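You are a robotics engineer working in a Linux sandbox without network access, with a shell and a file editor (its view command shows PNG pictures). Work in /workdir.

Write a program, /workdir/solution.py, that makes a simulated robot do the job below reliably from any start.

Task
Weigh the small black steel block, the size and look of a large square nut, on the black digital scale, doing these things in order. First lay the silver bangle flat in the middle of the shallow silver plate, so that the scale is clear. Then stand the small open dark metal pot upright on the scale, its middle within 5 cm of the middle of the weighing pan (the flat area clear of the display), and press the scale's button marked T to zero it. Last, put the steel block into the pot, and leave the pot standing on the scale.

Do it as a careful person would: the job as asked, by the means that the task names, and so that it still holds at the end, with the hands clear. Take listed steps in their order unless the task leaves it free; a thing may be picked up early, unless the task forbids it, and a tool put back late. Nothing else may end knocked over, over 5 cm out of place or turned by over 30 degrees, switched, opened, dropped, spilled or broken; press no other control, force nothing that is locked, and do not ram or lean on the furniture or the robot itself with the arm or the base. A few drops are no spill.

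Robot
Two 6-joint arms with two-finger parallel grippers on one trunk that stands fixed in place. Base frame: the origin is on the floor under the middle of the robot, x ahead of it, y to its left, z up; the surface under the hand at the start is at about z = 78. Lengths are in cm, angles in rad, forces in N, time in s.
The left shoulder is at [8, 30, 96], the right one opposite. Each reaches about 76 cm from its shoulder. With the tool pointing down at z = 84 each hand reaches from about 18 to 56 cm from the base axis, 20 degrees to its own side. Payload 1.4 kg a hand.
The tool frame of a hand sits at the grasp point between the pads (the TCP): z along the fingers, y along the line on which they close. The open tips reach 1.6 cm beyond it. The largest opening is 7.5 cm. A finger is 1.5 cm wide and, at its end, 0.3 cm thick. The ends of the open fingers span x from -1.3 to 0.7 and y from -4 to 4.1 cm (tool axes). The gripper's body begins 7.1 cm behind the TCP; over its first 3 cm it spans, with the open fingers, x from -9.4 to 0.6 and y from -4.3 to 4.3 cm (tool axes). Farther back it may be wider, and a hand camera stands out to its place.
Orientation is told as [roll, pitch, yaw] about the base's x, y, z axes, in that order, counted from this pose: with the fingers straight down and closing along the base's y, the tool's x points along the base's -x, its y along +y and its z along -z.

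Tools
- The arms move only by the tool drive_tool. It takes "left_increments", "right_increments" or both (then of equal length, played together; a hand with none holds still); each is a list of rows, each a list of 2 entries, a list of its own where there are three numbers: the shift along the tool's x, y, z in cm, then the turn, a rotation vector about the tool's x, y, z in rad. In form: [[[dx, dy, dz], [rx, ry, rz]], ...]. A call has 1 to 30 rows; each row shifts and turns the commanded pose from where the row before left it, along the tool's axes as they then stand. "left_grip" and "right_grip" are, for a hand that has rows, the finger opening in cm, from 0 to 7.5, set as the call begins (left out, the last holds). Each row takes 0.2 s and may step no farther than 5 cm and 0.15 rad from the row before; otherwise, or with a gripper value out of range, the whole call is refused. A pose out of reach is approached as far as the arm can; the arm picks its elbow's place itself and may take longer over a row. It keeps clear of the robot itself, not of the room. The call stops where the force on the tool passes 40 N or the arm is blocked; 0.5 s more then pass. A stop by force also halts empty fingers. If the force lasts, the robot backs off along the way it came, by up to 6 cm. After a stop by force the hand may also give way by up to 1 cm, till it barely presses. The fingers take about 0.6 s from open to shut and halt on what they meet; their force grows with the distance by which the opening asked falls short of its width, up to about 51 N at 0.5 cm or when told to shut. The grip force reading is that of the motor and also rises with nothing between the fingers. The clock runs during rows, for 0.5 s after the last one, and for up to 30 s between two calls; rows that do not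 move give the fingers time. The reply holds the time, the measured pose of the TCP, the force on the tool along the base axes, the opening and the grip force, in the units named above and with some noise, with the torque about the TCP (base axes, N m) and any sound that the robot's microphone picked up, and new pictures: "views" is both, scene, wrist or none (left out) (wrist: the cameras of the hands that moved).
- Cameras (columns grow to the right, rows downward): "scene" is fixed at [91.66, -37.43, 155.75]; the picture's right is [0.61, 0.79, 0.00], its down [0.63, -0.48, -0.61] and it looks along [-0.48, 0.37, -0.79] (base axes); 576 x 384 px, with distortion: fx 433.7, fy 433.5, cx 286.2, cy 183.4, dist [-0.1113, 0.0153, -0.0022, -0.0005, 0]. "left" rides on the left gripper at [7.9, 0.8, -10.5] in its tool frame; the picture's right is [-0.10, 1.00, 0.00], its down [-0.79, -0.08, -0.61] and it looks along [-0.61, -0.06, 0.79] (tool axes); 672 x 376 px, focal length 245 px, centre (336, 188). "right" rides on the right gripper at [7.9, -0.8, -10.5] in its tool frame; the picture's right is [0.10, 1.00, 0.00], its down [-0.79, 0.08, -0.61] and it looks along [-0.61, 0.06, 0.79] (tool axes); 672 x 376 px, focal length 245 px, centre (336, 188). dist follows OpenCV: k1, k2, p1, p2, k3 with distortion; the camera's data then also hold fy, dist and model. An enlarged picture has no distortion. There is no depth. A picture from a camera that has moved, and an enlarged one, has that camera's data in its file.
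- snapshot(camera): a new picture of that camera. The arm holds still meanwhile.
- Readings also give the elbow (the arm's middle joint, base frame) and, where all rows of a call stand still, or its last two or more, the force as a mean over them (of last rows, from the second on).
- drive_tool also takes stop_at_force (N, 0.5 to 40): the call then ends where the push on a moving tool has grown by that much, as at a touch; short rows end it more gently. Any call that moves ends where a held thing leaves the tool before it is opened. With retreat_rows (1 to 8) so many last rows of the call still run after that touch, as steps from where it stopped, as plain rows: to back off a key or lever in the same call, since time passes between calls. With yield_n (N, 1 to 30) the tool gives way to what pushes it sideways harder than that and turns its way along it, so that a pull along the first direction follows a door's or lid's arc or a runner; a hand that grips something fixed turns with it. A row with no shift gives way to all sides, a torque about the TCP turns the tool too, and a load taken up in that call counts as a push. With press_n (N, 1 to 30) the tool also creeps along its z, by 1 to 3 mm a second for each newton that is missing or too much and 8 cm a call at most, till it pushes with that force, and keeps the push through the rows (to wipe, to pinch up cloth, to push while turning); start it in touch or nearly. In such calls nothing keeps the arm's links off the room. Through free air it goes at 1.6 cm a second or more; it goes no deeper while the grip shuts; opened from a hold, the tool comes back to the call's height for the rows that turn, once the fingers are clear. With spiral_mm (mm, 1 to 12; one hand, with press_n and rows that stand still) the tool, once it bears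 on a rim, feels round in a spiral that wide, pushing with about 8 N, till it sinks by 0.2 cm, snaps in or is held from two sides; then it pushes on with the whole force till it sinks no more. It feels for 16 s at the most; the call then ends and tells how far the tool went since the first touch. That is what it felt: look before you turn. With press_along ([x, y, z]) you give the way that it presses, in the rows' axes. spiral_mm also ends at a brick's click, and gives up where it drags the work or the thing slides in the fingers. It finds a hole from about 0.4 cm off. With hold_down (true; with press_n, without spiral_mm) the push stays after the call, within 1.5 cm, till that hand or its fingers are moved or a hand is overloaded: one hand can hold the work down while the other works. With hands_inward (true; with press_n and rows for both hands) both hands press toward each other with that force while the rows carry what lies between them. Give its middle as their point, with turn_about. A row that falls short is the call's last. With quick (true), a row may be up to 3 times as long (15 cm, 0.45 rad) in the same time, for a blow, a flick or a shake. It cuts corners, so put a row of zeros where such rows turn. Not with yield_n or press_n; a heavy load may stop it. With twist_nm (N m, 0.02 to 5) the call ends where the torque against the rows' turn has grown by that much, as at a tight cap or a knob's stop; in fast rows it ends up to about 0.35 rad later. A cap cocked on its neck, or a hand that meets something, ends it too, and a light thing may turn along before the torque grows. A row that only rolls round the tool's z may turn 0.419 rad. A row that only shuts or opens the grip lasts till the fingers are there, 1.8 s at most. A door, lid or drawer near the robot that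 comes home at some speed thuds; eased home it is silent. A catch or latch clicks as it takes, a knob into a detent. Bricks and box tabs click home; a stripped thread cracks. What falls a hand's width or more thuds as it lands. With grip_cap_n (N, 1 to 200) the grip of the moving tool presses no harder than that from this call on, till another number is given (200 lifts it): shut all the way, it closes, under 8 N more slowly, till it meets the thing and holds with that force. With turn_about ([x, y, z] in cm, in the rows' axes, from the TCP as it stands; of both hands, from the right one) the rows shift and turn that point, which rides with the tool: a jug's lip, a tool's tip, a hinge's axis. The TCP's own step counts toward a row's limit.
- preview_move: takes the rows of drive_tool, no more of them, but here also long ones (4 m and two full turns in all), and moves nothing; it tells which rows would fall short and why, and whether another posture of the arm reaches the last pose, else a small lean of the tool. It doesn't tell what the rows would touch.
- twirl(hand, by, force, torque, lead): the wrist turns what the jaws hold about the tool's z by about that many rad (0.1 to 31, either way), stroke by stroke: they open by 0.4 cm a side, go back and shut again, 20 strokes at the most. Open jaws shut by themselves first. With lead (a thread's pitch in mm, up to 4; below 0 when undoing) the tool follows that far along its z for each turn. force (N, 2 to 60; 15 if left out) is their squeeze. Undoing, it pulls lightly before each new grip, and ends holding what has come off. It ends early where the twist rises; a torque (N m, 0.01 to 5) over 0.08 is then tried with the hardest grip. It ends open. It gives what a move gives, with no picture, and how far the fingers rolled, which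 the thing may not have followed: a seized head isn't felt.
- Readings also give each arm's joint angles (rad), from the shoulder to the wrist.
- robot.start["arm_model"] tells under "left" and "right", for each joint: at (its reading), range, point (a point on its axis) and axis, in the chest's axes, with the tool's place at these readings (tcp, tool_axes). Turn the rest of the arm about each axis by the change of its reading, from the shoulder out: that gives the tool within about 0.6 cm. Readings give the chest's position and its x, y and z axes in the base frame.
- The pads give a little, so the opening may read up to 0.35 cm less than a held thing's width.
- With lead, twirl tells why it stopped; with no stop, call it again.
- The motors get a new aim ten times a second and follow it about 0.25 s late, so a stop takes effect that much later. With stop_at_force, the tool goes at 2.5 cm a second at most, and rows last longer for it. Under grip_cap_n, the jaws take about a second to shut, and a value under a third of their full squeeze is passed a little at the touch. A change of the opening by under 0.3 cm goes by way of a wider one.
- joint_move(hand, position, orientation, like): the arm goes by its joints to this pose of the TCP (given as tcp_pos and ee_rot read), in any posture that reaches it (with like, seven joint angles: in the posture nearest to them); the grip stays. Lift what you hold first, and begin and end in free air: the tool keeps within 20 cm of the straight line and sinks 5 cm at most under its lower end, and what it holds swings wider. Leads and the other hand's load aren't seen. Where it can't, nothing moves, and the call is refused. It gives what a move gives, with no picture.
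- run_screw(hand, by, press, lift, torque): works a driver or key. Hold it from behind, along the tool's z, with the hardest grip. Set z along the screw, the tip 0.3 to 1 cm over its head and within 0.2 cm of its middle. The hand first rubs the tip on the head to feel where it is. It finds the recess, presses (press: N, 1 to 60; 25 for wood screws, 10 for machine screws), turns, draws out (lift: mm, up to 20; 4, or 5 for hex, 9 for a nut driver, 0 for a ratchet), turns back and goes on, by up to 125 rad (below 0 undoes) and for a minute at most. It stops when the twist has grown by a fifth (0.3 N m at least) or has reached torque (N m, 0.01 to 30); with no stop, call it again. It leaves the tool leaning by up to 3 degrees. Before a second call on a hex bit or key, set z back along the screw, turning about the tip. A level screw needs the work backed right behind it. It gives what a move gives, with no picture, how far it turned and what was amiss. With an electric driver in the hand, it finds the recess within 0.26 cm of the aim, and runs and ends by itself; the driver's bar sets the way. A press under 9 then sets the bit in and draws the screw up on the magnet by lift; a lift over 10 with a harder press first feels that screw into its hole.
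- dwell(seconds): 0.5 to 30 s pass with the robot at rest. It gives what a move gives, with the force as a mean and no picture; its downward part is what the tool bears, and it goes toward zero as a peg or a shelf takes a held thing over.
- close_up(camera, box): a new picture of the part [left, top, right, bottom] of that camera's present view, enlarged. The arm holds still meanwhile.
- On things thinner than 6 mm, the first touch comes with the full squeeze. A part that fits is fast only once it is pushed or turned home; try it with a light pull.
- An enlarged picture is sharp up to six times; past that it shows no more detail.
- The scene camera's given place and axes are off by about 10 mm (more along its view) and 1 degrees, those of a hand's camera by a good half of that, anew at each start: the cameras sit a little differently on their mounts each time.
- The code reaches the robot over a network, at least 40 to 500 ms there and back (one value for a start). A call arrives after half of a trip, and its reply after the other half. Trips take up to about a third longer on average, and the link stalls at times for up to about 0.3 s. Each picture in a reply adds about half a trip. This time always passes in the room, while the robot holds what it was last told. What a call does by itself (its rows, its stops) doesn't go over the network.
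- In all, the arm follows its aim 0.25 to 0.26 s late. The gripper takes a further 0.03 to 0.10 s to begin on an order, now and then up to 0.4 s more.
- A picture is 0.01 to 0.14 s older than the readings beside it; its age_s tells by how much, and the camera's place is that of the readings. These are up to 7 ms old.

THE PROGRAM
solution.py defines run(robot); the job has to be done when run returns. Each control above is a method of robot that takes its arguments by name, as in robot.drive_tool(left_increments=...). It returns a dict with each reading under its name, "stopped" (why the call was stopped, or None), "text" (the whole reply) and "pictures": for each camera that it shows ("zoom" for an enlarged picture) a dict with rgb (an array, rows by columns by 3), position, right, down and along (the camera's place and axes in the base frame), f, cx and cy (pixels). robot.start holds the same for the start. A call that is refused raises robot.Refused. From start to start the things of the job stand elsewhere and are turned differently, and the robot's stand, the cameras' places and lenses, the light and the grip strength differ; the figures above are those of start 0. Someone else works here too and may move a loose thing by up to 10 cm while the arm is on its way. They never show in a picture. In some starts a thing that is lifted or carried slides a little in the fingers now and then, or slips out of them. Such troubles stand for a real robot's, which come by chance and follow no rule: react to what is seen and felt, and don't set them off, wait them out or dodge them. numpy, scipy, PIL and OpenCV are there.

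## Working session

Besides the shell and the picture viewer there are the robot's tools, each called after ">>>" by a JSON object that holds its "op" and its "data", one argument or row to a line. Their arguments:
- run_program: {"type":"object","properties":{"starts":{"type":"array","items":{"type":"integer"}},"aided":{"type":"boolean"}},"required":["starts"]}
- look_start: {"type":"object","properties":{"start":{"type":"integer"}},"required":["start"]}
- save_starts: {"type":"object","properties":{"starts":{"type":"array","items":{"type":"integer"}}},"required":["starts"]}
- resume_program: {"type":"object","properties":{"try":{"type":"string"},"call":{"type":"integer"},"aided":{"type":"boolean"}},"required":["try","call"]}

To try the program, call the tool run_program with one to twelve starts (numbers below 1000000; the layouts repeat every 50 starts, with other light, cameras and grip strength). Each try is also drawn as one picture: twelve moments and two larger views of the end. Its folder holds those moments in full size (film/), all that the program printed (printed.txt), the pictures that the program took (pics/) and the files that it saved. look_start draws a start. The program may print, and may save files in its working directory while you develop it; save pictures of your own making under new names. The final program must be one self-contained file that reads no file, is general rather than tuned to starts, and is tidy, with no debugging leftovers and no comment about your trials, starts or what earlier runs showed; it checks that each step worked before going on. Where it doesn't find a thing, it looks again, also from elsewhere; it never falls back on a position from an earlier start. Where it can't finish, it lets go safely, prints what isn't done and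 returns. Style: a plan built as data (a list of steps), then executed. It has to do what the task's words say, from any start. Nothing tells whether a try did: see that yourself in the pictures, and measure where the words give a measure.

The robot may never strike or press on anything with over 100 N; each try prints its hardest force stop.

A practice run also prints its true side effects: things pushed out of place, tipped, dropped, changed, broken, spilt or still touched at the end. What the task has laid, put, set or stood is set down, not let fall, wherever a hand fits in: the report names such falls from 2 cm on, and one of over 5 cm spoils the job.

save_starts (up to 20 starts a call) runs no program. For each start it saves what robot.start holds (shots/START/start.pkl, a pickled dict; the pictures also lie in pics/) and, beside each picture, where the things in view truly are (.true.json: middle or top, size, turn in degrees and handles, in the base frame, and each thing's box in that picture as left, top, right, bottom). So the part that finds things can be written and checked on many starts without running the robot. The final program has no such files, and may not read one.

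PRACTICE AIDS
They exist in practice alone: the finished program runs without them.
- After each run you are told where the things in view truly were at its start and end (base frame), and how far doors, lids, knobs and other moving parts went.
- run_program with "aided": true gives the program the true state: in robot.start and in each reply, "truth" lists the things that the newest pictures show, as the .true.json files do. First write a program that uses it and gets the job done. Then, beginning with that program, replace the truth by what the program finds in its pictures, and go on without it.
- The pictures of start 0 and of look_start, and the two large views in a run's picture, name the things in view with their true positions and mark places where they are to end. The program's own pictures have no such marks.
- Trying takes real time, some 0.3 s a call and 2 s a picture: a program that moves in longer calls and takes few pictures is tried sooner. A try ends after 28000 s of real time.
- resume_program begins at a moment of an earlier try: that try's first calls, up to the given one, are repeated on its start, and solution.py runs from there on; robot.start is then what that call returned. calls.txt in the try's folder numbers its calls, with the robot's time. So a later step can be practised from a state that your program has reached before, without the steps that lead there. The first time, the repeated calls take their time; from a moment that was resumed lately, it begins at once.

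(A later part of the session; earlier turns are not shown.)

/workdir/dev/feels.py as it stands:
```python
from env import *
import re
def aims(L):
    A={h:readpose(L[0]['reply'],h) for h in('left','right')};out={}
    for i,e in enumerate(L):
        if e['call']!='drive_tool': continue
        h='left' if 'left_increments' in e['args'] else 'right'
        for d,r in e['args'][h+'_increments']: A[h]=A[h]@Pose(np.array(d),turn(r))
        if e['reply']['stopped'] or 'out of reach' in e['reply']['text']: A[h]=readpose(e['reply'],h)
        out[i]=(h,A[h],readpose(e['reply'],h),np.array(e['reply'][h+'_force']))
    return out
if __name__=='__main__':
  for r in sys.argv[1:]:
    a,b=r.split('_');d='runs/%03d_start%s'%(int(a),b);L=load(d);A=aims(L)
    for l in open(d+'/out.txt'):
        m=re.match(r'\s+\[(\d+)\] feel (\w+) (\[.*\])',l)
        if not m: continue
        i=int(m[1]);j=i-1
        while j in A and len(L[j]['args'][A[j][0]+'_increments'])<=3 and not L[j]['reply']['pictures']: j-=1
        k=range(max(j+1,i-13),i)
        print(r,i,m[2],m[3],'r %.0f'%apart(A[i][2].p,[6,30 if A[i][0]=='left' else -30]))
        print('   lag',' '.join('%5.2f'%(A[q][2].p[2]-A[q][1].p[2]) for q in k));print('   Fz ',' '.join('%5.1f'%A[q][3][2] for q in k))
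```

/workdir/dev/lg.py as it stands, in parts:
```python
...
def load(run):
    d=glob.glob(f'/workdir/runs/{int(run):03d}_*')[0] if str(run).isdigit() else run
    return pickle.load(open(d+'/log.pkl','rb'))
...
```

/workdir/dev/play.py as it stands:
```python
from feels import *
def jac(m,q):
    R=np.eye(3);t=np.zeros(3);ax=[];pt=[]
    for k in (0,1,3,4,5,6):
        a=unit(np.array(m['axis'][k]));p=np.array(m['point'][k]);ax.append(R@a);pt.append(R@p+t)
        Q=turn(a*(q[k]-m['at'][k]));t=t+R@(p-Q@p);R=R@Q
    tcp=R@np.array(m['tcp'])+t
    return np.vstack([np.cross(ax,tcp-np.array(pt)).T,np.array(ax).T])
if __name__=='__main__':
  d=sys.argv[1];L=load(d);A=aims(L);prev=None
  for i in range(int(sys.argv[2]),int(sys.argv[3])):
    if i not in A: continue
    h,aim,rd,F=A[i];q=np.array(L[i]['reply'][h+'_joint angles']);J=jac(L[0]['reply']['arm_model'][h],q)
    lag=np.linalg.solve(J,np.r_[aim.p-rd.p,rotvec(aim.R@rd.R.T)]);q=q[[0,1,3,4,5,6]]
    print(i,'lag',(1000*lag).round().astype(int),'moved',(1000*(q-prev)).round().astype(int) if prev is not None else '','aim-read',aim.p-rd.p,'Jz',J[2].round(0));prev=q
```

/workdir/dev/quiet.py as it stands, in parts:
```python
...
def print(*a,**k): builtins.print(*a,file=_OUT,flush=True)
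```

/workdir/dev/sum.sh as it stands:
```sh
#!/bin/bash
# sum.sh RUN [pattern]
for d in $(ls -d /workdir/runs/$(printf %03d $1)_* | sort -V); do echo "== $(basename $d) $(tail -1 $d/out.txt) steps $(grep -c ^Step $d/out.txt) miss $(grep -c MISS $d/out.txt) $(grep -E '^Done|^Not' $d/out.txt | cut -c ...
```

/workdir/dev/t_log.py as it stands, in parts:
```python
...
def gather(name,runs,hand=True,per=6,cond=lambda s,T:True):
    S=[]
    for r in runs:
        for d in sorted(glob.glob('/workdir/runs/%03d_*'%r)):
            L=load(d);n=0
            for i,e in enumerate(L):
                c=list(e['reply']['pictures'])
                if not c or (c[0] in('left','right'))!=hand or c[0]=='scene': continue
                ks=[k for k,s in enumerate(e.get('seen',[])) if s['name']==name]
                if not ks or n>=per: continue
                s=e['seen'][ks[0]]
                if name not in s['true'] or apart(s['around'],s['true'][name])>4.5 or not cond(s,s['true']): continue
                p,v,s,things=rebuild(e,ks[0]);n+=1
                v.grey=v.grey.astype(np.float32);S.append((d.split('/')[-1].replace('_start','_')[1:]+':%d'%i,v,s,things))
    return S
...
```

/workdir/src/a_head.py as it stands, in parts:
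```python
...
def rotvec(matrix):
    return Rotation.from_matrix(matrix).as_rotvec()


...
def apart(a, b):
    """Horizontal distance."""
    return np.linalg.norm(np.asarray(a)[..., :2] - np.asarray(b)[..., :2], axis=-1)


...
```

>>> {"op": "run_program", "data": {
  "starts": [4,5,7,11,12,14,15,16,17,18,19],
  "aided": true
}}

```text
start 4: the program ran to its end; ended at 479 s after 327 calls; force stops 0; side effects: none; picture: runs/011_start4/film.png
truly, at the start (base frame, cm): silver bangle middle [48.8, -9.6, 80.1], turned -90.0 degrees; silver plate top [57.8, 11.5, 78.5], turned 118.0 degrees; punch pot middle [52.4, -26.5, 80.7], turned 40.0 degrees; scale pan top [48.8, -9.6, 79.8], turned -90.0 degrees; scale tare button middle [38.4, -15.1, 79.9], slid to -0.0 (shut 0.0, open 0.2); steel die block middle [36.4, 16.6, 78.8], turned -140.0 degrees; scale middle [47.0, -9.6, 78.9], turned -90.0 degrees; middle left upper drawer middle [42.7, -17.5, 63.7], slid to 0.0 (shut 0.0, open 34.0); silver offering plate middle [57.8, 11.5, 78.8], turned 118.0 degrees
truly, at the end (base frame, cm): silver bangle middle [58.3, 11.4, 78.8], turned -95.0 degrees; silver plate top [57.8, 11.5, 78.5], turned 118.0 degrees; punch pot middle [49.0, -9.6, 82.5], turned 62.0 degrees; scale pan top [48.8, -9.6, 79.8], turned -90.0 degrees; scale tare button middle [38.4, -15.1, 79.9], slid to -0.0 (shut 0.0, open 0.2); steel die block middle [49.1, -9.5, 81.0], turned -154.0 degrees; scale middle [47.0, -9.6, 78.9], turned -90.0 degrees; far left upper drawer middle [42.7, 39.5, 63.7], slid to 0.0 (shut 0.0, open 34.0)
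truly, parts that move: scale tare button slides from 0 (shut) to 2 (open) mm: -0 at the start, -0 to 2 on the way, -0 at the end; middle left upper drawer slides from 0 (shut) to 340 (open) mm: 0 at the start, 0 to 0 on the way, 0 at the end; far left upper drawer slides from 0 (shut) to 340 (open) mm: 0 at the start, 0 to 0 on the way, 0 at the end; middle left lower drawer slides from 0 (shut) to 340 (open) mm: 0 at the start, 0 to 0 on the way, 0 at the end

start 5: the program ran to its end; ended at 363 s after 245 calls; force stops 0; side effects: none; picture: runs/011_start5/film.png
truly, at the start (base frame, cm): silver bangle middle [31.5, 0.0, 80.1], turned -90.0 degrees; silver plate top [42.0, 32.6, 78.5], turned -13.0 degrees; punch pot middle [42.5, -18.1, 80.7], turned 141.0 degrees; scale pan top [31.5, 0.0, 79.8], turned -90.0 degrees; scale tare button middle [21.1, -5.5, 79.9], slid to -0.0 (shut 0.0, open 0.2); steel die block middle [20.8, 17.6, 78.8], turned -97.0 degrees; scale middle [29.7, 0.0, 78.9], turned -90.0 degrees; silver offering plate middle [42.0, 32.6, 78.8], turned -13.0 degrees; middle left upper drawer middle [37.7, -12.5, 63.7], slid to 0.0 (shut 0.0, open 34.0)
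truly, at the end (base frame, cm): silver bangle middle [42.2, 32.5, 78.8], turned -33.0 degrees; silver plate top [42.0, 32.6, 78.5], turned -13.0 degrees; punch pot middle [31.5, 0.7, 82.5], turned 178.0 degrees; scale pan top [31.5, 0.0, 79.8], turned -90.0 degrees; scale tare button middle [21.1, -5.5, 79.9], slid to -0.0 (shut 0.0, open 0.2); steel die block middle [31.9, 0.1, 81.0], turned -136.0 degrees; silver offering plate middle [42.0, 32.6, 78.8], turned -13.0 degrees; scale middle [29.7, 0.0, 78.9], turned -90.0 degrees
truly, parts that move: scale tare button slides from 0 (shut) to 2 (open) mm: -0 at the start, -0 to 2 on the way, -0 at the end; middle left upper drawer slides from 0 (shut) to 340 (open) mm: 0 at the start, 0 to 0 on the way, 0 at the end; far left upper drawer slides from 0 (shut) to 340 (open) mm: 0 at the start, 0 to 0 on the way, 0 at the end; far left lower drawer slides from 0 (shut) to 340 (open) mm: 0 at the start, 0 to 0 on the way, 0 at the end

start 7: the program ran to its end; ended at 331 s after 241 calls; force stops 0; side effects: none; picture: runs/011_start7/film.png
truly, at the start (base frame, cm): silver bangle middle [40.2, 5.0, 80.1], turned -90.0 degrees; silver plate top [45.7, 36.8, 78.5], turned -64.0 degrees; punch pot middle [43.9, -13.7, 80.7], turned -51.0 degrees; scale pan top [40.2, 5.0, 79.8], turned -90.0 degrees; scale tare button middle [29.8, -0.5, 79.9], slid to -0.0 (shut 0.0, open 0.2); steel die block middle [33.2, 16.9, 78.8], turned -2.0 degrees; scale middle [38.4, 5.0, 78.9], turned -90.0 degrees; silver offering plate middle [45.7, 36.8, 78.8], turned -64.0 degrees; middle left upper drawer middle [42.7, -7.5, 63.7], slid to 0.0 (shut 0.0, open 34.0)
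truly, at the end (base frame, cm): silver bangle middle [45.8, 36.8, 78.8], turned -41.0 degrees; silver plate top [45.7, 36.8, 78.5], turned -64.0 degrees; punch pot middle [39.8, 5.0, 82.5], turned -35.0 degrees; scale pan top [40.2, 5.0, 79.8], turned -90.0 degrees; scale tare button middle [29.8, -0.5, 79.9], slid to -0.0 (shut 0.0, open 0.2); steel die block middle [39.9, 4.9, 81.0], turned -38.0 degrees; silver offering plate middle [45.7, 36.8, 78.8], turned -64.0 degrees; scale middle [38.4, 5.0, 78.9], turned -90.0 degrees
truly, parts that move: scale tare button slides from 0 (shut) to 2 (open) mm: -0 at the start, -0 to 2 on the way, -0 at the end; middle left upper drawer slides from 0 (shut) to 340 (open) mm: 0 at the start, 0 to 0 on the way, 0 at the end; far left upper drawer slides from 0 (shut) to 340 (open) mm: 0 at the start, 0 to 0 on the way, 0 at the end; middle left lower drawer slides from 0 (shut) to 340 (open) mm: 0 at the start, 0 to 0 on the way, 0 at the end; far left lower drawer slides from 0 (shut) to 340 (open) mm: 0 at the start, 0 to 0 on the way, 0 at the end

start 11: the program ran to its end; ended at 321 s after 252 calls; force stops 0; side effects: none; picture: runs/011_start11/film.png
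truly, at the start (base frame, cm): silver bangle middle [54.8, 0.0, 80.1], turned -90.0 degrees; silver plate top [61.1, 19.3, 78.5], turned -101.0 degrees; punch pot middle [68.5, -15.6, 80.7], turned 80.0 degrees; scale pan top [54.8, 0.0, 79.8], turned -90.0 degrees; scale tare button middle [44.4, -5.5, 79.9], slid to -0.0 (shut 0.0, open 0.2); steel die block middle [44.5, 27.1, 78.8], turned 138.0 degrees; scale middle [53.0, 0.0, 78.9], turned -90.0 degrees; silver offering plate middle [61.1, 19.3, 78.8], turned -101.0 degrees; middle left upper drawer middle [42.7, -12.5, 63.7], slid to 0.0 (shut 0.0, open 34.0)
truly, at the end (base frame, cm): silver bangle middle [61.7, 19.6, 78.8], turned -94.0 degrees; silver plate top [61.0, 19.3, 78.5], turned -101.0 degrees; punch pot middle [55.1, 0.7, 82.5], turned 97.0 degrees; scale pan top [54.8, 0.0, 79.8], turned -90.0 degrees; scale tare button middle [44.4, -5.5, 79.9], slid to -0.0 (shut 0.0, open 0.2); steel die block middle [56.1, 0.0, 81.0], turned 142.0 degrees; far left upper drawer middle [42.7, 44.5, 63.7], slid to 0.0 (shut 0.0, open 34.0)
truly, parts that move: scale tare button slides from 0 (shut) to 2 (open) mm: -0 at the start, -0 to 2 on the way, -0 at the end; middle left upper drawer slides from 0 (shut) to 340 (open) mm: 0 at the start, 0 to 0 on the way, 0 at the end; far left upper drawer slides from 0 (shut) to 340 (open) mm: 0 at the start, 0 to 0 on the way, 0 at the end; middle left lower drawer slides from 0 (shut) to 340 (open) mm: 0 at the start, 0 to 0 on the way, 0 at the end; far left lower drawer slides from 0 (shut) to 340 (open) mm: 0 at the start, 0 to 0 on the way, 0 at the end

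start 12: the program ran to its end; ended at 638 s after 374 calls; force stops 0; side effects: none; picture: runs/011_start12/film.png
truly, at the start (base frame, cm): silver bangle middle [35.1, 0.0, 80.1], turned -90.0 degrees; silver plate top [45.0, 32.8, 78.5], turned 52.0 degrees; punch pot middle [54.8, -12.5, 80.7], turned 131.0 degrees; scale pan top [35.1, 0.0, 79.8], turned -90.0 degrees; scale tare button middle [24.7, -5.5, 79.9], slid to -0.0 (shut 0.0, open 0.2); steel die block middle [22.5, 21.1, 78.8], turned 1.0 degrees; scale middle [33.3, 0.0, 78.9], turned -90.0 degrees; silver offering plate middle [45.0, 32.8, 78.8], turned 52.0 degrees; middle left upper drawer middle [37.7, -12.5, 63.7], slid to 0.0 (shut 0.0, open 34.0)
truly, at the end (base frame, cm): silver bangle middle [44.9, 32.9, 78.8], turned -42.0 degrees; silver plate top [45.0, 33.0, 78.5], turned 52.0 degrees; punch pot middle [35.2, 0.4, 82.5], turned 157.0 degrees; scale pan top [35.1, 0.0, 79.8], turned -90.0 degrees; scale tare button middle [24.7, -5.5, 79.9], slid to -0.0 (shut 0.0, open 0.2); steel die block middle [22.5, 21.1, 78.8], turned 1.0 degrees; silver offering plate middle [45.0, 33.0, 78.8], turned 52.0 degrees; scale middle [33.3, 0.0, 78.9], turned -90.0 degrees
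truly, parts that move: scale tare button slides from 0 (shut) to 2 (open) mm: -0 at the start, -0 to 2 on the way, -0 at the end; middle left upper drawer slides from 0 (shut) to 340 (open) mm: 0 at the start, 0 to 0 on the way, 0 at the end; far left upper drawer slides from 0 (shut) to 340 (open) mm: 0 at the start, 0 to 0 on the way, 0 at the end; far left lower drawer slides from 0 (shut) to 340 (open) mm: 0 at the start, 0 to 0 on the way, 0 at the end

start 14: the program ran to its end; ended at 294 s after 232 calls; force stops 0; side effects: none; picture: runs/011_start14/film.png
truly, at the start (base frame, cm): silver bangle middle [41.8, 0.0, 80.1], turned -90.0 degrees; silver plate top [44.5, 29.6, 78.5], turned -139.0 degrees; punch pot middle [42.6, -19.2, 80.7], turned 131.0 degrees; scale pan top [41.8, 0.0, 79.8], turned -90.0 degrees; scale tare button middle [31.4, -5.5, 79.9], slid to -0.0 (shut 0.0, open 0.2); steel die block middle [33.7, 12.1, 78.8], turned 65.0 degrees; scale middle [40.0, 0.0, 78.9], turned -90.0 degrees; silver offering plate middle [44.5, 29.6, 78.8], turned -139.0 degrees; middle left upper drawer middle [42.7, -12.5, 63.7], slid to 0.0 (shut 0.0, open 34.0)
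truly, at the end (base frame, cm): silver bangle middle [44.6, 29.5, 78.8], turned -50.0 degrees; silver plate top [44.5, 29.3, 78.5], turned -138.0 degrees; punch pot middle [41.5, 0.2, 82.5], turned 157.0 degrees; scale pan top [41.8, 0.0, 79.8], turned -90.0 degrees; scale tare button middle [31.4, -5.5, 79.9], slid to -0.0 (shut 0.0, open 0.2); steel die block middle [41.6, 0.1, 81.0], turned 51.0 degrees; silver offering plate middle [44.5, 29.3, 78.8], turned -138.0 degrees; scale middle [40.0, 0.0, 78.9], turned -90.0 degrees; far left upper drawer middle [42.7, 44.5, 63.7], slid to 0.0 (shut 0.0, open 34.0)
truly, parts that move: scale tare button slides from 0 (shut) to 2 (open) mm: -0 at the start, -0 to 2 on the way, -0 at the end; middle left upper drawer slides from 0 (shut) to 340 (open) mm: 0 at the start, 0 to 0 on the way, 0 at the end; far left upper drawer slides from 0 (shut) to 340 (open) mm: 0 at the start, 0 to 0 on the way, 0 at the end; middle left lower drawer slides from 0 (shut) to 340 (open) mm: 0 at the start, 0 to 0 on the way, 0 at the end; far left lower drawer slides from 0 (shut) to 340 (open) mm: 0 at the start, 0 to 0 on the way, 0 at the end

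start 15: the program ran to its end; ended at 333 s after 257 calls; force stops 0; side effects: none; picture: runs/011_start15/film.png
truly, at the start (base frame, cm): silver bangle middle [48.8, 0.5, 80.1], turned -90.0 degrees; silver plate top [55.5, 22.6, 78.5], turned 132.0 degrees; punch pot middle [67.8, -18.6, 80.7], turned -131.0 degrees; scale pan top [48.8, 0.5, 79.8], turned -90.0 degrees; scale tare button middle [38.4, -5.0, 79.9], slid to -0.0 (shut 0.0, open 0.2); steel die block middle [28.2, 11.2, 78.8], turned -15.0 degrees; scale middle [47.0, 0.5, 78.9], turned -90.0 degrees; silver offering plate middle [55.5, 22.6, 78.8], turned 132.0 degrees; middle left upper drawer middle [42.7, -7.5, 63.7], slid to 0.0 (shut 0.0, open 34.0)
truly, at the end (base frame, cm): silver bangle middle [55.6, 22.5, 78.8], turned -66.0 degrees; silver plate top [55.5, 22.6, 78.5], turned 132.0 degrees; punch pot middle [49.3, 1.3, 82.5], turned -111.0 degrees; scale pan top [48.8, 0.5, 79.8], turned -90.0 degrees; scale tare button middle [38.4, -5.0, 79.9], slid to -0.0 (shut 0.0, open 0.2); steel die block middle [49.5, 1.3, 81.0], turned -32.0 degrees; silver offering plate middle [55.5, 22.6, 78.8], turned 132.0 degrees
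truly, parts that move: scale tare button slides from 0 (shut) to 2 (open) mm: -0 at the start, -0 to 0.6 on the way, -0 at the end; middle left upper drawer slides from 0 (shut) to 340 (open) mm: 0 at the start, 0 to 0 on the way, 0 at the end; far left upper drawer slides from 0 (shut) to 340 (open) mm: 0 at the start, 0 to 0 on the way, 0 at the end; middle left lower drawer slides from 0 (shut) to 340 (open) mm: 0 at the start, 0 to 0 on the way, 0 at the end; far left lower drawer slides from 0 (shut) to 340 (open) mm: 0 at the start, 0 to 0 on the way, 0 at the end

start 16: the program ran to its end; ended at 467 s after 276 calls; force stops 0; side effects: none; picture: runs/011_start16/film.png
truly, at the start (base frame, cm): silver bangle middle [57.5, -5.0, 80.1], turned -90.0 degrees; silver plate top [49.6, 22.8, 78.5], turned 109.0 degrees; punch pot middle [61.8, -23.7, 80.7], turned -120.0 degrees; scale pan top [57.5, -5.0, 79.8], turned -90.0 degrees; scale tare button middle [47.1, -10.5, 79.9], slid to -0.0 (shut 0.0, open 0.2); steel die block middle [55.9, 7.1, 78.8], turned 97.0 degrees; silver offering plate middle [49.6, 22.8, 78.8], turned 109.0 degrees; scale middle [55.7, -5.0, 78.9], turned -90.0 degrees; middle left upper drawer middle [42.7, -17.5, 63.7], slid to 0.0 (shut 0.0, open 34.0)
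truly, at the end (base frame, cm): silver bangle middle [50.4, 22.8, 78.8], turned -77.0 degrees; silver plate top [49.6, 22.7, 78.5], turned 109.0 degrees; punch pot middle [58.1, -4.6, 82.5], turned -105.0 degrees; scale pan top [57.5, -5.0, 79.8], turned -90.0 degrees; scale tare button middle [47.1, -10.5, 79.9], slid to -0.0 (shut 0.0, open 0.2); steel die block middle [59.3, -5.6, 81.0], turned 149.0 degrees; silver offering plate middle [49.6, 22.7, 78.8], turned 109.0 degrees
truly, parts that move: scale tare button slides from 0 (shut) to 2 (open) mm: -0 at the start, -0 to 2 on the way, -0 at the end; middle left upper drawer slides from 0 (shut) to 340 (open) mm: 0 at the start, 0 to 0 on the way, 0 at the end; far left upper drawer slides from 0 (shut) to 340 (open) mm: 0 at the start, 0 to 0 on the way, 0 at the end; middle left lower drawer slides from 0 (shut) to 340 (open) mm: 0 at the start, 0 to 0 on the way, 0 at the end; far left lower drawer slides from 0 (shut) to 340 (open) mm: 0 at the start, 0 to 0 on the way, 0 at the end

start 17: the program ran to its end; ended at 319 s after 253 calls; force stops 0; side effects: none; picture: runs/011_start17/film.png
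truly, at the start (base frame, cm): silver bangle middle [48.8, -8.7, 80.1], turned -90.0 degrees; silver plate top [66.6, 10.9, 78.5], turned 105.0 degrees; punch pot middle [55.3, -37.6, 80.7], turned 124.0 degrees; scale pan top [48.8, -8.7, 79.8], turned -90.0 degrees; scale tare button middle [38.4, -14.2, 79.9], slid to -0.0 (shut 0.0, open 0.2); steel die block middle [39.7, 7.2, 78.8], turned 1.0 degrees; scale middle [47.0, -8.7, 78.9], turned -90.0 degrees; middle left upper drawer middle [42.7, -17.5, 63.7], slid to 0.0 (shut 0.0, open 34.0)
truly, at the end (base frame, cm): silver bangle middle [66.7, 11.0, 78.8], turned -82.0 degrees; silver plate top [66.6, 10.9, 78.5], turned 105.0 degrees; punch pot middle [49.0, -8.6, 82.5], turned 160.0 degrees; scale pan top [48.8, -8.7, 79.8], turned -90.0 degrees; scale tare button middle [38.4, -14.2, 79.9], slid to -0.0 (shut 0.0, open 0.2); steel die block middle [49.6, -8.3, 81.0], turned 25.0 degrees; scale middle [47.0, -8.7, 78.9], turned -90.0 degrees; far left upper drawer middle [42.7, 39.5, 63.7], slid to 0.0 (shut 0.0, open 34.0)
truly, parts that move: scale tare button slides from 0 (shut) to 2 (open) mm: -0 at the start, -0 to 2 on the way, -0 at the end; middle left upper drawer slides from 0 (shut) to 340 (open) mm: 0 at the start, 0 to 0 on the way, 0 at the end; far left upper drawer slides from 0 (shut) to 340 (open) mm: 0 at the start, 0 to 0 on the way, 0 at the end; middle left lower drawer slides from 0 (shut) to 340 (open) mm: 0 at the start, 0 to 0 on the way, 0 at the end

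start 18: the program ran to its end; ended at 399 s after 274 calls; force stops 0; side effects: none; picture: runs/011_start18/film.png
truly, at the start (base frame, cm): silver bangle middle [43.2, 0.0, 80.1], turned -90.0 degrees; silver plate top [53.1, 33.4, 78.5], turned -111.0 degrees; punch pot middle [58.9, -5.9, 80.7], turned -60.0 degrees; scale pan top [43.2, 0.0, 79.8], turned -90.0 degrees; scale tare button middle [32.8, -5.5, 79.9], slid to -0.0 (shut 0.0, open 0.2); steel die block middle [41.0, 15.1, 78.8], turned -179.0 degrees; scale middle [41.4, 0.0, 78.9], turned -90.0 degrees; silver offering plate middle [53.1, 33.4, 78.8], turned -111.0 degrees; middle left upper drawer middle [47.7, -12.5, 63.7], slid to 0.0 (shut 0.0, open 34.0)
truly, at the end (base frame, cm): silver bangle middle [53.4, 33.5, 78.8], turned -53.0 degrees; silver plate top [53.1, 33.4, 78.5], turned -111.0 degrees; punch pot middle [43.3, 0.6, 82.5], turned -40.0 degrees; scale pan top [43.2, 0.0, 79.8], turned -90.0 degrees; scale tare button middle [32.8, -5.5, 79.9], slid to -0.0 (shut 0.0, open 0.2); steel die block middle [43.7, 0.4, 81.0], turned 144.0 degrees; silver offering plate middle [53.1, 33.4, 78.8], turned -111.0 degrees; scale middle [41.4, 0.0, 78.9], turned -90.0 degrees
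truly, parts that move: scale tare button slides from 0 (shut) to 2 (open) mm: -0 at the start, -0 to 2 on the way, -0 at the end; middle left upper drawer slides from 0 (shut) to 340 (open) mm: 0 at the start, 0 to 0 on the way, 0 at the end; middle left lower drawer slides from 0 (shut) to 340 (open) mm: 0 at the start, 0 to 0 on the way, 0 at the end; far left upper drawer slides from 0 (shut) to 340 (open) mm: 0 at the start, 0 to 0 on the way, 0 at the end; far left lower drawer slides from 0 (shut) to 340 (open) mm: 0 at the start, 0 to 0 on the way, 0 at the end

start 19: the program ran to its end; ended at 371 s after 261 calls; force stops 0; side effects: none; picture: runs/011_start19/film.png
truly, at the start (base frame, cm): silver bangle middle [52.0, 0.0, 80.1], turned -90.0 degrees; silver plate top [60.5, 28.8, 78.5], turned -109.0 degrees; punch pot middle [58.0, -29.6, 80.7], turned -14.0 degrees; scale pan top [52.0, 0.0, 79.8], turned -90.0 degrees; scale tare button middle [41.6, -5.5, 79.9], slid to -0.0 (shut 0.0, open 0.2); steel die block middle [28.0, 18.9, 78.8], turned 165.0 degrees; scale middle [50.2, 0.0, 78.9], turned -90.0 degrees; middle left upper drawer middle [42.7, -12.5, 63.7], slid to 0.0 (shut 0.0, open 34.0)
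truly, at the end (base frame, cm): silver bangle middle [60.5, 29.1, 78.8], turned -48.0 degrees; silver plate top [60.5, 28.8, 78.5], turned -109.0 degrees; punch pot middle [52.3, 0.6, 82.5], turned 20.0 degrees; scale pan top [52.0, 0.0, 79.8], turned -90.0 degrees; scale tare button middle [41.6, -5.5, 79.9], slid to -0.0 (shut 0.0, open 0.2); steel die block middle [53.0, 0.1, 81.0], turned 150.0 degrees; silver offering plate middle [60.5, 28.8, 78.8], turned -109.0 degrees
truly, parts that move: scale tare button slides from 0 (shut) to 2 (open) mm: -0 at the start, -0 to 2 on the way, -0 at the end; middle left upper drawer slides from 0 (shut) to 340 (open) mm: 0 at the start, 0 to 0 on the way, 0 at the end; far left upper drawer slides from 0 (shut) to 340 (open) mm: 0 at the start, 0 to 0 on the way, 0 at the end; middle left lower drawer slides from 0 (shut) to 340 (open) mm: 0 at the start, 0 to 0 on the way, 0 at the end; far left lower drawer slides from 0 (shut) to 340 (open) mm: 0 at the start, 0 to 0 on the way, 0 at the end
```

```bash
cd /workdir && dev/sum.sh 11; grep -n -A22 "press T" runs/011_start15/out.txt | cut -c1-130 | head -50
```

```text
== 011_start4 calls 328 time 475.9 steps 6 miss 13 Done: the block is in the pot on the zeroed scale.
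Setback: the fingers landed on the block
Setback: the fingers landed on the block
== 011_start5 calls 246 time 360.4 steps 4 miss 6 Done: the block is in the pot on the zeroed scale.
== 011_start7 calls 242 time 328.7 steps 4 miss 2 Done: the block is in the pot on the zeroed scale.
== 011_start11 calls 253 time 320.0 steps 4 miss 0 Done: the block is in the pot on the zeroed scale.
== 011_start12 calls 375 time 634.5 steps 9 miss 36 Not done: put the steel block into the pot
Setback: the block does not keep its place
Setback: the block does not keep its place
Setback: the block does not keep its place
Setback: the block does not keep its place
Setback: the block does not keep its place
Setback: the block does not keep its place
== 011_start14 calls 233 time 292.4 steps 4 miss 1 Done: the block is in the pot on the zeroed scale.
== 011_start15 calls 258 time 331.2 steps 4 miss 1 Done: the block is in the pot on the zeroed scale.
== 011_start16 calls 277 time 462.1 steps 4 miss 1 Done: the block is in the pot on the zeroed scale.
== 011_start17 calls 254 time 317.1 steps 4 miss 0 Done: the block is in the pot on the zeroed scale.
== 011_start18 calls 275 time 396.2 steps 4 miss 1 Done: the block is in the pot on the zeroed scale.
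== 011_start19 calls 262 time 368.4 steps 4 miss 1 Done: the block is in the pot on the zeroed scale.
46:Step: press T to zero the scale
47-  [154] right  scale  m0.87 v0.71 n0.37 err [0.03 0.6  0.  ] lift -0.46 slant [-0.8  0.3] 
48-  [157] right  scale  m0.87 v0.69 n0.37 err [0.01 0.61 0.  ] lift -0.05 slant [ 0.1 -0.2] 
49-  [161] right  scale  m0.84 v0.53 n0.62 err [-0.07  0.74  0.  ] lift -0.05 slant [ 0.  -1.1] 
50-  [174] feel True [0.44 0.37 1.18] rise -0.00
51-  [178] right  scale  m0.87 v0.69 n0.38 err [-0.15  0.61  0.  ]  
52-  zero? True
53-  [180] zoom   scale  m0.94 v1.00 n0.43 err [-0.08 -0.78  0.  ]  
54-  [181] zoom   plate  m0.94 v1.00 n0.29 err [ 0.61 -0.86  0.  ]  
55-  [182] zoom   pot    m0.89 v1.00 n0.35 err [ 0.23 -0.61  0.05]  
56-  [183] zoom   bangle m0.89 v1.00 n0.31 err [ 0.54 -0.76  0.12]  
57-  [184] zoom   block  m0.93 v1.00 n0.55 err [-0.13 -0.72  0.  ]  
58-Step: put the steel block into the pot
59-  [189] left   block  m0.89 v1.00 n0.44 err [-0.33 -0.8   0.  ] lift 0.09 slant [-0. -0.] 
60-  [193] left   block  m0.83 v1.00 n0.38 err [-0.17 -0.65  0.  ] lift -0.00 slant [0. 0.] 
61-  [209] feel True [-0.   -0.03  0.35] rise 0.14
62-  [213] left   block  m0.46 v1.00 n0.27 err [-0.31 -0.91  0.  ] lift 0.01 slant [ 0. -0.] MISS
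63-  [215] grip left 1.81 tilt 15 r 29
64-  [220] left   scale  m0.75 v0.35 n0.55 err [ 0.16 -0.45  0.  ] lift 0.01 slant [-0.2  0.5] 
65-  [220] left   scale  m0.75 v0.35 n0.37 err [ 0.17 -0.44  0.  ] lift 0.01 slant [-0.2  0.6] 
66-  [220] left   pot    m0.74 v0.87 n0.24 err [ 0.02 -0.32  0.05] lift 0.28 slant [ 0.1 -1.2] 
67-  [220] left   pot    m0.74 v0.87 n0.24 err [ 0.02 -0.32  0.05] lift 0.28 slant [ 0.1 -1.2] 
68-  [249] feel False [ 0.11 -0.02  0.04] rise -0.50
```

```bash
cd /workdir && python3 dev/lg.py calls runs/011_start15 160 179 | cut -c1-170; python3 dev/play.py runs/011_start15 160 178 | cut -c1-110; python3 dev/seen.py 11_15:161,178 full
```

```text
160 r 212.8 3 sum [ 0.27 -0.01  0.35] p [38.24, -4.25, 83.48] F [-0.5, 0.6, 1.8] w 0.01 42.8  
161 r 213.6 1 sum [0. 0. 0.] p [38.24, -4.25, 83.48] F [0.4, 0.3, 1.3] w 0.01 43.1  
162 preview_move {'right_increments': [[[-0.720247376624757, 0.10522145773196 every row is in reach
163 r 215.9 3 sum [ 0.07  0.06 -0.09] p [38.09, -4.48, 83.11] F [1.5, 1.3, 0.5] w 0.01 43.7  
164 r 217.1 3 sum [-0.24  0.14 -0.42] p [37.91, -4.43, 82.94] F [4.0, 3.0, -1.1] w 0.01 43.6  
165 r 218.5 4 sum [-0.38 -0.01 -0.56] p [37.99, -4.32, 83.32] F [-1.1, -0.6, -2.2] w 0.01 42.9  
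166 r 219.5 2 sum [-0.19 -0.04 -0.2 ] p [38.08, -4.26, 83.57] F [0.6, 0.0, -1.9] w 0.01 42.8  
167 r 220.5 2 sum [ 0.03 -0.01  0.3 ] p [38.07, -4.22, 83.56] F [0.0, -0.1, -1.2] w 0.01 43.1  
168 r 221.4 2 sum [ 0.04 -0.03  0.3 ] p [38.2, -4.17, 83.54] F [-0.4, -0.4, -0.1] w 0.01 42.8  
169 r 222.4 2 sum [ 0.1  -0.01  0.29] p [38.4, -4.05, 83.43] F [2.4, 1.8, 0.5] w 0.01 42.6  
170 r 223.4 2 sum [0.05 0.01 0.3 ] p [38.48, -4.01, 83.3] F [4.7, 4.0, 0.2] w 0.01 42.8  
171 r 224.4 2 sum [0.05 0.01 0.3 ] p [38.47, -3.94, 83.16] F [2.5, 1.2, 0.3] w 0.01 43.2  
172 r 225.4 2 sum [0.05 0.01 0.3 ] p [38.53, -3.93, 83.04] F [0.8, 0.0, 2.0] w 0.01 43.5  
173 r 226.3 2 sum [0.05 0.01 0.3 ] p [38.59, -3.89, 82.91] F [-0.7, 0.4, 1.8] w 0.01 42.7  
174 r 227.5 3 sum [-0.07 -0.01 -0.4 ] p [38.57, -3.88, 82.93] F [-1.1, -0.8, 0.2] w 0.01 43.1  
175 r 229.7 8 sum [0.24 0.02 1.38] p [38.64, -3.83, 81.84] F [0.0, 1.2, 2.3] w 0.01 43.5  
176 r 232.8 12 sum [-0.2 -0.1 -7.6] p [37.44, -4.77, 87.92] F [0.0, 0.0, -2.5] w 0.01 43.0  
177 dwell {'seconds': 3.0} 
178 r 237.1 1 sum [0. 0. 0.] p [37.46, -4.76, 87.96] F [0.8, 1.2, -1.9] w 0.01 43.7  
160 lag [-2 10  8 -8 -1 -2] moved  aim-read [-0.1  -0.17 -0.56] Jz [  0. -39. -23.   1.   0.  -0.]
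161 lag [-2 10  8 -8 -1 -2] moved [0 0 0 0 0 0] aim-read [-0.1  -0.17 -0.56] Jz [  0. -39. -23.   1.   0.  -0.
163 lag [  2  -8  18 -20   1   0] moved [  2   0  17 -12   7   0] aim-read [-0.06  0.05 -0.12] Jz [  0. -39. -
164 lag [  2 -13   0  -4   2   2] moved [  4 -13  25 -25   2   0] aim-read [0.17 0.23 0.5 ] Jz [  0. -39. -23.
165 lag [  1 -14  -8   0   2   4] moved [  1  -1 -11  13   1   0] aim-read [0.31 0.29 0.73] Jz [  0. -39. -23.
166 lag [  0 -12 -11   1  -1   1] moved [ 0 -4 -5  3  2  5] aim-read [0.37 0.3  0.72] Jz [  0. -39. -23.   1. 
167 lag [-2 -8 -6 -8 -1  0] moved [ 2  0  0 -2  0  2] aim-read [0.4  0.26 0.43] Jz [  0. -39. -23.   1.   0.  
168 lag [ -1  -4   0 -12   0   1] moved [-2  0  0 -3  0  0] aim-read [0.31 0.2  0.15] Jz [  0. -39. -23.   1. 
169 lag [ 0 -1  4 -8  0 -1] moved [  0   0   4 -16   0  -2] aim-read [ 0.07  0.03 -0.04] Jz [  0. -40. -23.   
170 lag [ 0  2  5 -8  0  0] moved [ -1   0   5 -10   0   0] aim-read [-0.01 -0.01 -0.21] Jz [  0. -40. -23.   
171 lag [-1  6  6 -9  0 -2] moved [ 1  0  5 -9  0  2] aim-read [ 0.   -0.08 -0.37] Jz [  0. -40. -23.   0.   0
172 lag [ -1  10   6 -10   0  -1] moved [  0   2   5 -11   0  -2] aim-read [-0.06 -0.09 -0.55] Jz [  0. -40. -
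173 lag [ -1  13   9 -12   0  -1] moved [ 0  0  4 -8  0  2] aim-read [-0.12 -0.13 -0.72] Jz [  0. -40. -23.  -
174 lag [-1  8  2  0  0 -2] moved [0 0 0 1 0 0] aim-read [-0.1  -0.14 -0.34] Jz [  0. -40. -23.  -0.   0.  -0.
175 lag [-1 12  8 -8  0 -1] moved [  0  17  16 -36   0   0] aim-read [-0.17 -0.19 -0.65] Jz [  0. -40. -23.  -
176 lag [ -1 -15  -9   6  -1  -3] moved [   0  -85 -110  248    0   -2] aim-read [0.21 0.12 0.8 ] Jz [  0. -38
```

View /workdir/dev/w.png

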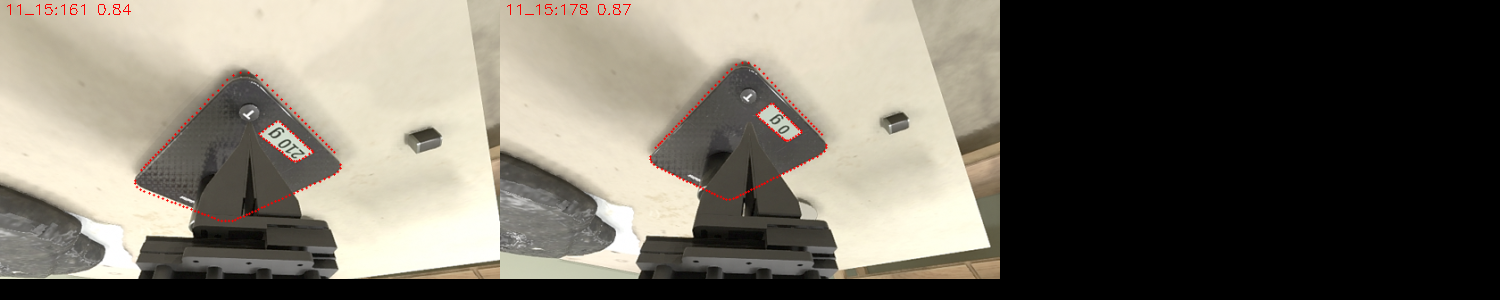

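```bash
cd /workdir && cat > dev/feels2.py <<'P'
from play import *
def seqs(runs):
  for run in runs:
   for d in sorted(glob.glob('runs/%03d_*'%run)):
    L=load(d);A=aims(L);step='';n=0
    for l in open(d+'/out.txt'):
        if l.startswith('Step'): step=l.split()[1];n=0
        m=re.match(r'\s+\[(\d+)\] feel (\w+) (\[.*\])',l)
        if not m: continue
        i=int(m[1])-(m[2]=='True');j=i;n+=1
        while j-1 in A and 0.26<(A[j-1][1].p-A[j][1].p)[2]<0.36: j-=1
        if i-j<2: continue
        k=range(j+1,i+1);h=A[i][0]
        lags=[]
        for q in k:
            J=jac(L[0]['reply']['arm_model'][h],np.array(L[q]['reply'][h+'_joint angles']));lags.append(1000*np.linalg.solve(J,np.r_[A[q][1].p-A[q][2].p,rotvec(A[q][1].R@A[q][2].R.T)]))
        yield dict(tag=d[6:].replace('_start','_')+':%d'%i,kind=step+str(n),hit=m[2][0],dz=float(m[3][1:-1].split()[2]),r=apart(A[i][2].p,[6,30 if h=='left' else -30]),
          moved=np.array([(A[q-1][2].p-A[q][2].p)[2] for q in k]),lag=np.array([(A[q][2].p-A[q][1].p)[2] for q in k]),F=np.array([A[q][3] for q in k]),J=np.array(lags),lag0=(A[j][2].p-A[j][1].p)[2])
if __name__=='__main__':
  for s in sorted(seqs(map(int,sys.argv[1:])),key=lambda s:s['kind']):
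    print('%-10s %-6s %s dz%5.2f r%2.0f'%(s['tag'],s['kind'],s['hit'],s['dz'],s['r']),'lag0 %4.1f'%s['lag0'],' '.join('%d'%round(100*x) for x in s['moved']),'| lag %.1f Fz %.1f sh %d el %d'%(s['lag'][-1],s['F'][-1][2],*s['J'][-1][1:3]))
P
python3 dev/feels2.py 11
```

```text
11_11:42   lay1   T dz 0.04 r56 lag0 -1.0 -1 33 21 15 36 29 2 37 15 5 4 1 3 | lag 0.9 Fz 4.2 sh 5 el 23
11_12:40   lay1   T dz 0.09 r42 lag0  0.2 7 18 34 29 29 30 35 20 3 5 2 | lag 1.4 Fz 5.9 sh 22 el 21
11_14:38   lay1   T dz 0.13 r47 lag0  0.4 5 15 36 49 20 22 16 26 4 -1 2 | lag 1.7 Fz 6.0 sh 31 el 13
11_15:43   lay1   T dz 0.10 r52 lag0  0.5 4 35 37 38 0 17 33 34 18 2 2 1 5 | lag 2.1 Fz 6.4 sh 21 el 41
11_16:40   lay1   T dz 0.01 r62 lag0  0.6 43 23 4 4 95 -3 31 15 5 2 -4 3 4 | lag 2.2 Fz 3.9 sh 30 el 18
11_17:41   lay1   T dz 0.00 r58 lag0  0.4 15 18 22 27 22 40 12 37 16 4 2 3 3 | lag 2.1 Fz 5.0 sh 29 el 14
11_18:47   lay1   T dz 0.07 r49 lag0 -0.8 -1 2 -1 -1 50 35 53 7 10 4 16 24 1 2 2 1 | lag 1.9 Fz 8.8 sh 19 el 43
11_19:39   lay1   T dz 0.01 r54 lag0  0.4 12 39 39 34 -1 24 29 20 18 1 2 0 | lag 1.8 Fz 6.0 sh 21 el 28
11_4:41    lay1   T dz 0.10 r57 lag0  0.5 0 46 43 32 9 34 24 18 0 1 1 2 | lag 2.0 Fz 7.4 sh 28 el 19
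11_5:38    lay1   T dz 0.13 r40 lag0  0.3 32 22 23 20 39 25 18 20 2 3 | lag 1.2 Fz 5.5 sh 27 el 9
11_7:40    lay1   T dz 0.14 r42 lag0  0.2 23 9 19 26 42 27 30 24 4 1 1 | lag 1.4 Fz 5.8 sh 22 el 22
11_11:65   lay2   T dz 0.25 r57 lag0  0.6 51 7 41 31 18 21 20 1 2 5 -2 5 | lag 2.2 Fz 4.7 sh 24 el 30
11_12:62   lay2   T dz 0.23 r39 lag0  0.2 22 18 39 27 30 22 29 4 0 5 | lag 1.3 Fz 7.9 sh 24 el 18
11_14:60   lay2   T dz 0.32 r39 lag0  0.5 32 39 27 28 34 17 1 2 | lag 1.1 Fz 5.9 sh 28 el 4
11_15:64   lay2   T dz 0.44 r50 lag0  0.6 33 8 45 15 28 26 2 2 5 2 | lag 1.9 Fz 7.5 sh 23 el 35
11_16:68   lay2   T dz 0.35 r45 lag0  0.3 40 36 27 21 20 28 18 5 4 3 | lag 1.3 Fz 5.1 sh 23 el 3
11_17:72   lay2   T dz 0.29 r63 lag0 -1.4 3 17 48 -3 -1 38 7 17 16 8 15 -3 3 | lag 0.9 Fz 2.0 sh 9 el 15
11_18:73   lay2   T dz 0.32 r48 lag0 -0.8 -4 22 32 59 2 19 -1 20 7 | lag 0.3 Fz 0.9 sh 3 el 6
11_19:64   lay2   T dz 0.86 r54 lag0 -1.1 1 10 28 9 23 18 16 -2 1 13 | lag 0.7 Fz 1.2 sh 4 el 20
11_4:64    lay2   T dz 0.36 r56 lag0  0.5 24 33 16 27 45 8 17 10 1 6 2 | lag 2.0 Fz 3.8 sh 29 el 10
11_5:59    lay2   T dz 0.25 r36 lag0 -0.0 16 14 32 19 33 34 17 3 3 | lag 1.0 Fz 6.5 sh 18 el 16
11_7:62    lay2   T dz 0.24 r40 lag0  0.3 19 19 33 31 31 26 1 3 4 | lag 1.3 Fz 6.8 sh 17 el 28
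11_11:170  press1 T dz-0.16 r46 lag0  0.7 32 33 38 24 21 33 14 10 6 5 | lag 1.5 Fz 3.8 sh 20 el 23
11_12:165  press1 T dz-0.05 r32 lag0 -0.4 2 11 25 27 14 27 27 24 18 11 2 2 | lag 1.3 Fz 9.3 sh 30 el 19
11_14:153  press1 T dz-0.22 r36 lag0  0.1 3 17 41 19 29 33 27 13 7 3 | lag 1.2 Fz 5.7 sh 25 el 14
11_15:173  press1 T dz 1.18 r42 lag0 -0.7 1 2 11 13 14 12 13 | lag 0.7 Fz 1.8 sh 12 el 8
11_16:182  press1 T dz-0.41 r46 lag0 -0.6 5 43 19 19 13 9 2 47 2 32 3 10 10 5 | lag 1.4 Fz 5.0 sh 18 el 21
11_17:173  press1 T dz-0.22 r36 lag0  0.4 21 29 23 29 35 24 10 15 2 | lag 1.2 Fz 5.2 sh 27 el 10
11_18:186  press1 T dz 0.08 r37 lag0 -0.5 6 31 13 8 8 16 33 19 16 16 5 | lag 1.0 Fz 5.1 sh 23 el 11
11_19:177  press1 T dz 0.28 r43 lag0 -0.7 7 17 11 36 19 15 10 5 17 | lag 0.7 Fz 2.0 sh 8 el 13
11_4:167   press1 T dz-0.24 r36 lag0 -0.3 3 5 37 10 11 21 34 29 24 12 5 4 | lag 1.3 Fz 6.0 sh 26 el 20
11_5:162   press1 T dz-0.72 r29 lag0 -0.2 3 4 29 16 38 24 30 23 36 26 16 6 1 | lag 1.2 Fz 8.1 sh 26 el 22
11_7:158   press1 T dz-0.05 r38 lag0  0.3 20 15 19 30 23 37 11 12 3 | lag 1.3 Fz 5.6 sh 26 el 12
11_11:203  put1   T dz-0.02 r38 lag0  0.0 12 28 21 20 28 26 25 42 26 30 18 3 5 | lag 1.1 Fz 5.8 sh 21 el 17
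11_14:189  put1   T dz 0.47 r33 lag0 -0.4 2 12 16 22 33 29 20 35 36 23 1 2 2 | lag 1.2 Fz 11.6 sh 33 el 18
11_15:208  put1   T dz 0.35 r29 lag0  0.1 5 20 33 32 30 27 31 29 31 2 2 2 | lag 1.3 Fz 12.7 sh 32 el 24
11_16:220  put1   T dz 0.10 r55 lag0  0.5 23 30 11 31 26 21 33 64 4 13 9 3 1 | lag 1.7 Fz 4.6 sh 26 el 12
11_17:206  put1   T dz 0.18 r50 lag0  0.4 1 29 27 33 15 27 32 41 22 17 1 2 2 | lag 1.8 Fz 5.6 sh 31 el 13
11_18:225  put1   T dz 0.03 r38 lag0 -0.7 -3 -8 3 20 30 37 19 32 41 30 27 25 12 2 2 | lag 1.1 Fz 7.5 sh 24 el 16
11_19:210  put1   T dz 0.08 r24 lag0  0.1 17 25 26 28 37 34 38 19 30 4 0 2 | lag 1.1 Fz 15.7 sh 36 el 20
11_4:209   put1   T dz 1.31 r59 lag0  0.7 33 18 4 31 55 3 1 5 1 5 -1 | lag 2.4 Fz 6.8 sh 32 el 27
11_4:242   put1   T dz 1.26 r58 lag0  0.6 8 40 45 18 20 1 27 5 3 2 0 3 | lag 2.5 Fz 7.5 sh 29 el 37
11_4:274   put1   T dz 1.14 r57 lag0  0.6 4 16 36 23 40 23 21 0 3 2 1 | lag 2.2 Fz 7.1 sh 26 el 33
11_5:205   put1   T dz 0.14 r19 lag0 -0.3 5 10 33 24 38 22 31 29 33 26 4 5 2 | lag 0.9 Fz 12.6 sh 31 el 18
11_7:191   put1   T dz 0.34 r30 lag0 -0.0 0 31 28 29 26 33 28 41 21 14 1 2 | lag 1.0 Fz 10.0 sh 25 el 22
11_11:244  put2   F dz 0.06 r57 lag0  0.1 15 46 9 28 -4 70 12 5 34 26 27 36 30 19 46 22 41 12 27 29 14 | lag 0.9 Fz 2.2 sh 5 el 19
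11_14:224  put2   F dz 0.12 r46 lag0  0.5 21 47 26 24 26 44 34 21 29 22 35 33 26 38 38 28 11 19 | lag 0.6 Fz 1.6 sh 14 el 0
11_15:249  put2   F dz 0.04 r52 lag0 -1.2 -6 24 25 31 9 34 16 35 19 32 15 14 37 19 28 0 5 28 40 19 22 26 22 32 | lag 0.7 Fz 1.9 sh 7 el 13
11_16:268  put2   F dz 0.19 r63 lag0 -0.1 -9 11 32 116 38 0 -1 23 40 20 40 32 -2 29 27 26 16 2 1 3 | lag 1.5 Fz 3.4 sh 28 el -1
11_17:245  put2   F dz 0.10 r48 lag0 -0.0 -1 16 33 13 36 29 21 31 27 34 22 38 20 38 27 33 38 17 31 30 | lag 0.6 Fz 1.6 sh 12 el 3
11_18:266  put2   F dz-0.01 r48 lag0 -0.9 9 11 25 37 24 5 19 22 21 32 1 27 25 22 28 37 22 28 31 25 42 16 19 | lag 0.6 Fz 2.9 sh 10 el 8
11_19:253  put2   F dz 0.10 r55 lag0 -1.0 18 4 25 38 22 -4 38 12 14 7 22 16 16 24 51 18 35 33 27 30 22 28 21 18 13 | lag 1.0 Fz 1.2 sh 14 el 10
11_4:319   put2   F dz 0.01 r48 lag0  0.2 11 18 35 0 39 17 43 18 34 29 44 21 25 42 25 29 27 22 29 | lag 0.8 Fz 2.4 sh 18 el 0
11_5:237   put2   F dz 0.06 r39 lag0  0.4 46 22 25 34 27 38 19 42 29 35 21 27 27 37 29 31 24 19 | lag 0.4 Fz 1.2 sh 11 el 0
11_7:233   put2   F dz 0.05 r42 lag0 -0.4 1 -2 11 27 45 19 30 21 29 34 17 41 26 36 33 32 33 25 23 15 13 | lag 0.7 Fz 1.8 sh 11 el 12
11_11:112  stand1 F dz-0.31 r64 lag0 -0.2 24 28 -2 -2 15 30 -5 30 33 33 15 40 10 26 56 16 42 59 | lag 0.7 Fz 0.9 sh 13 el -1
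11_12:104  stand1 F dz 0.06 r52 lag0  0.4 44 31 59 -1 19 32 16 8 41 28 17 20 41 39 21 | lag 0.8 Fz 1.4 sh 14 el 2
11_14:101  stand1 F dz 0.08 r38 lag0  0.2 15 17 28 30 26 37 19 30 38 33 29 30 29 29 30 | lag 0.5 Fz 2.3 sh 6 el 9
11_15:114  stand1 F dz 0.09 r63 lag0 -1.3 1 29 20 29 30 17 4 0 -1 20 24 34 64 17 22 10 13 21 7 10 46 | lag 0.9 Fz 1.2 sh 17 el -3
11_16:111  stand1 F dz-0.22 r59 lag0  0.4 2 3 46 37 15 30 34 35 25 31 32 11 48 26 27 40 | lag 0.8 Fz 2.2 sh 10 el 9
11_17:121  stand1 F dz-0.04 r50 lag0 -0.4 13 28 17 31 10 29 21 16 24 20 8 22 40 20 38 25 31 31 20 | lag 0.9 Fz 1.7 sh 13 el 8
11_18:126  stand1 F dz-0.47 r58 lag0 -0.7 0 80 22 30 10 12 33 58 0 14 35 38 11 40 1 6 -2 23 65 | lag 0.2 Fz 0.9 sh 0 el 10
11_19:117  stand1 F dz-0.10 r52 lag0 -0.0 0 -4 40 35 20 24 33 11 31 35 33 17 32 34 22 41 25 31 | lag 0.8 Fz 1.4 sh 13 el 6
11_4:104   stand1 F dz 0.03 r46 lag0  0.4 5 6 37 40 22 29 25 30 35 19 37 32 28 22 42 | lag 0.8 Fz 2.2 sh 9 el 15
11_5:103   stand1 F dz 0.14 r32 lag0 -0.1 8 11 18 26 29 32 37 31 30 32 30 22 25 33 30 | lag 0.5 Fz 1.4 sh 12 el 6
11_7:106   stand1 F dz 0.13 r37 lag0  0.1 7 10 25 39 37 22 27 26 36 40 26 31 26 40 14 | lag 0.5 Fz 3.1 sh 8 el 9
11_11:141  stand2 T dz 0.08 r58 lag0 -1.6 -5 8 20 22 17 26 27 27 30 -1 -1 3 -2 | lag 0.6 Fz 2.2 sh 14 el 7
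11_12:128  stand2 T dz 0.23 r43 lag0 -0.7 18 23 14 6 24 32 33 19 25 2 3 3 | lag 0.9 Fz 5.9 sh 19 el 12
11_14:123  stand2 T dz 0.19 r46 lag0 -0.1 28 23 23 31 36 28 28 10 2 3 1 | lag 1.0 Fz 4.5 sh 15 el 20
11_15:140  stand2 T dz 0.23 r54 lag0 -0.7 26 12 29 49 37 20 17 22 5 1 -3 2 | lag 0.7 Fz 3.5 sh 18 el 3
11_16:145  stand2 T dz 0.24 r58 lag0 -2.4 0 11 42 3 15 13 13 16 -11 7 36 34 0 -2 3 0 | lag 0.6 Fz 3.9 sh 7 el 18
11_17:144  stand2 T dz 0.17 r48 lag0 -0.1 41 23 31 9 27 46 13 19 4 1 0 | lag 1.0 Fz 3.5 sh 15 el 15
11_18:150  stand2 T dz 0.24 r48 lag0 -0.6 -1 27 52 7 33 32 26 15 3 1 1 | lag 0.7 Fz 4.6 sh 20 el 2
11_19:146  stand2 T dz 0.08 r55 lag0 -2.2 -2 28 1 34 13 34 5 -1 16 32 16 1 0 2 4 | lag 0.5 Fz 1.9 sh 1 el 22
11_4:133   stand2 T dz 0.30 r48 lag0 -1.4 4 0 43 5 19 22 11 12 26 2 4 9 3 | lag 0.9 Fz 4.9 sh 10 el 21
11_5:123   stand2 T dz 0.26 r40 lag0 -0.3 20 13 44 18 27 26 26 13 2 2 | lag 0.8 Fz 3.5 sh 14 el 16
11_7:128   stand2 T dz-0.03 r48 lag0 -0.3 7 22 43 25 16 26 39 4 9 4 0 | lag 1.0 Fz 5.2 sh 14 el 16
```

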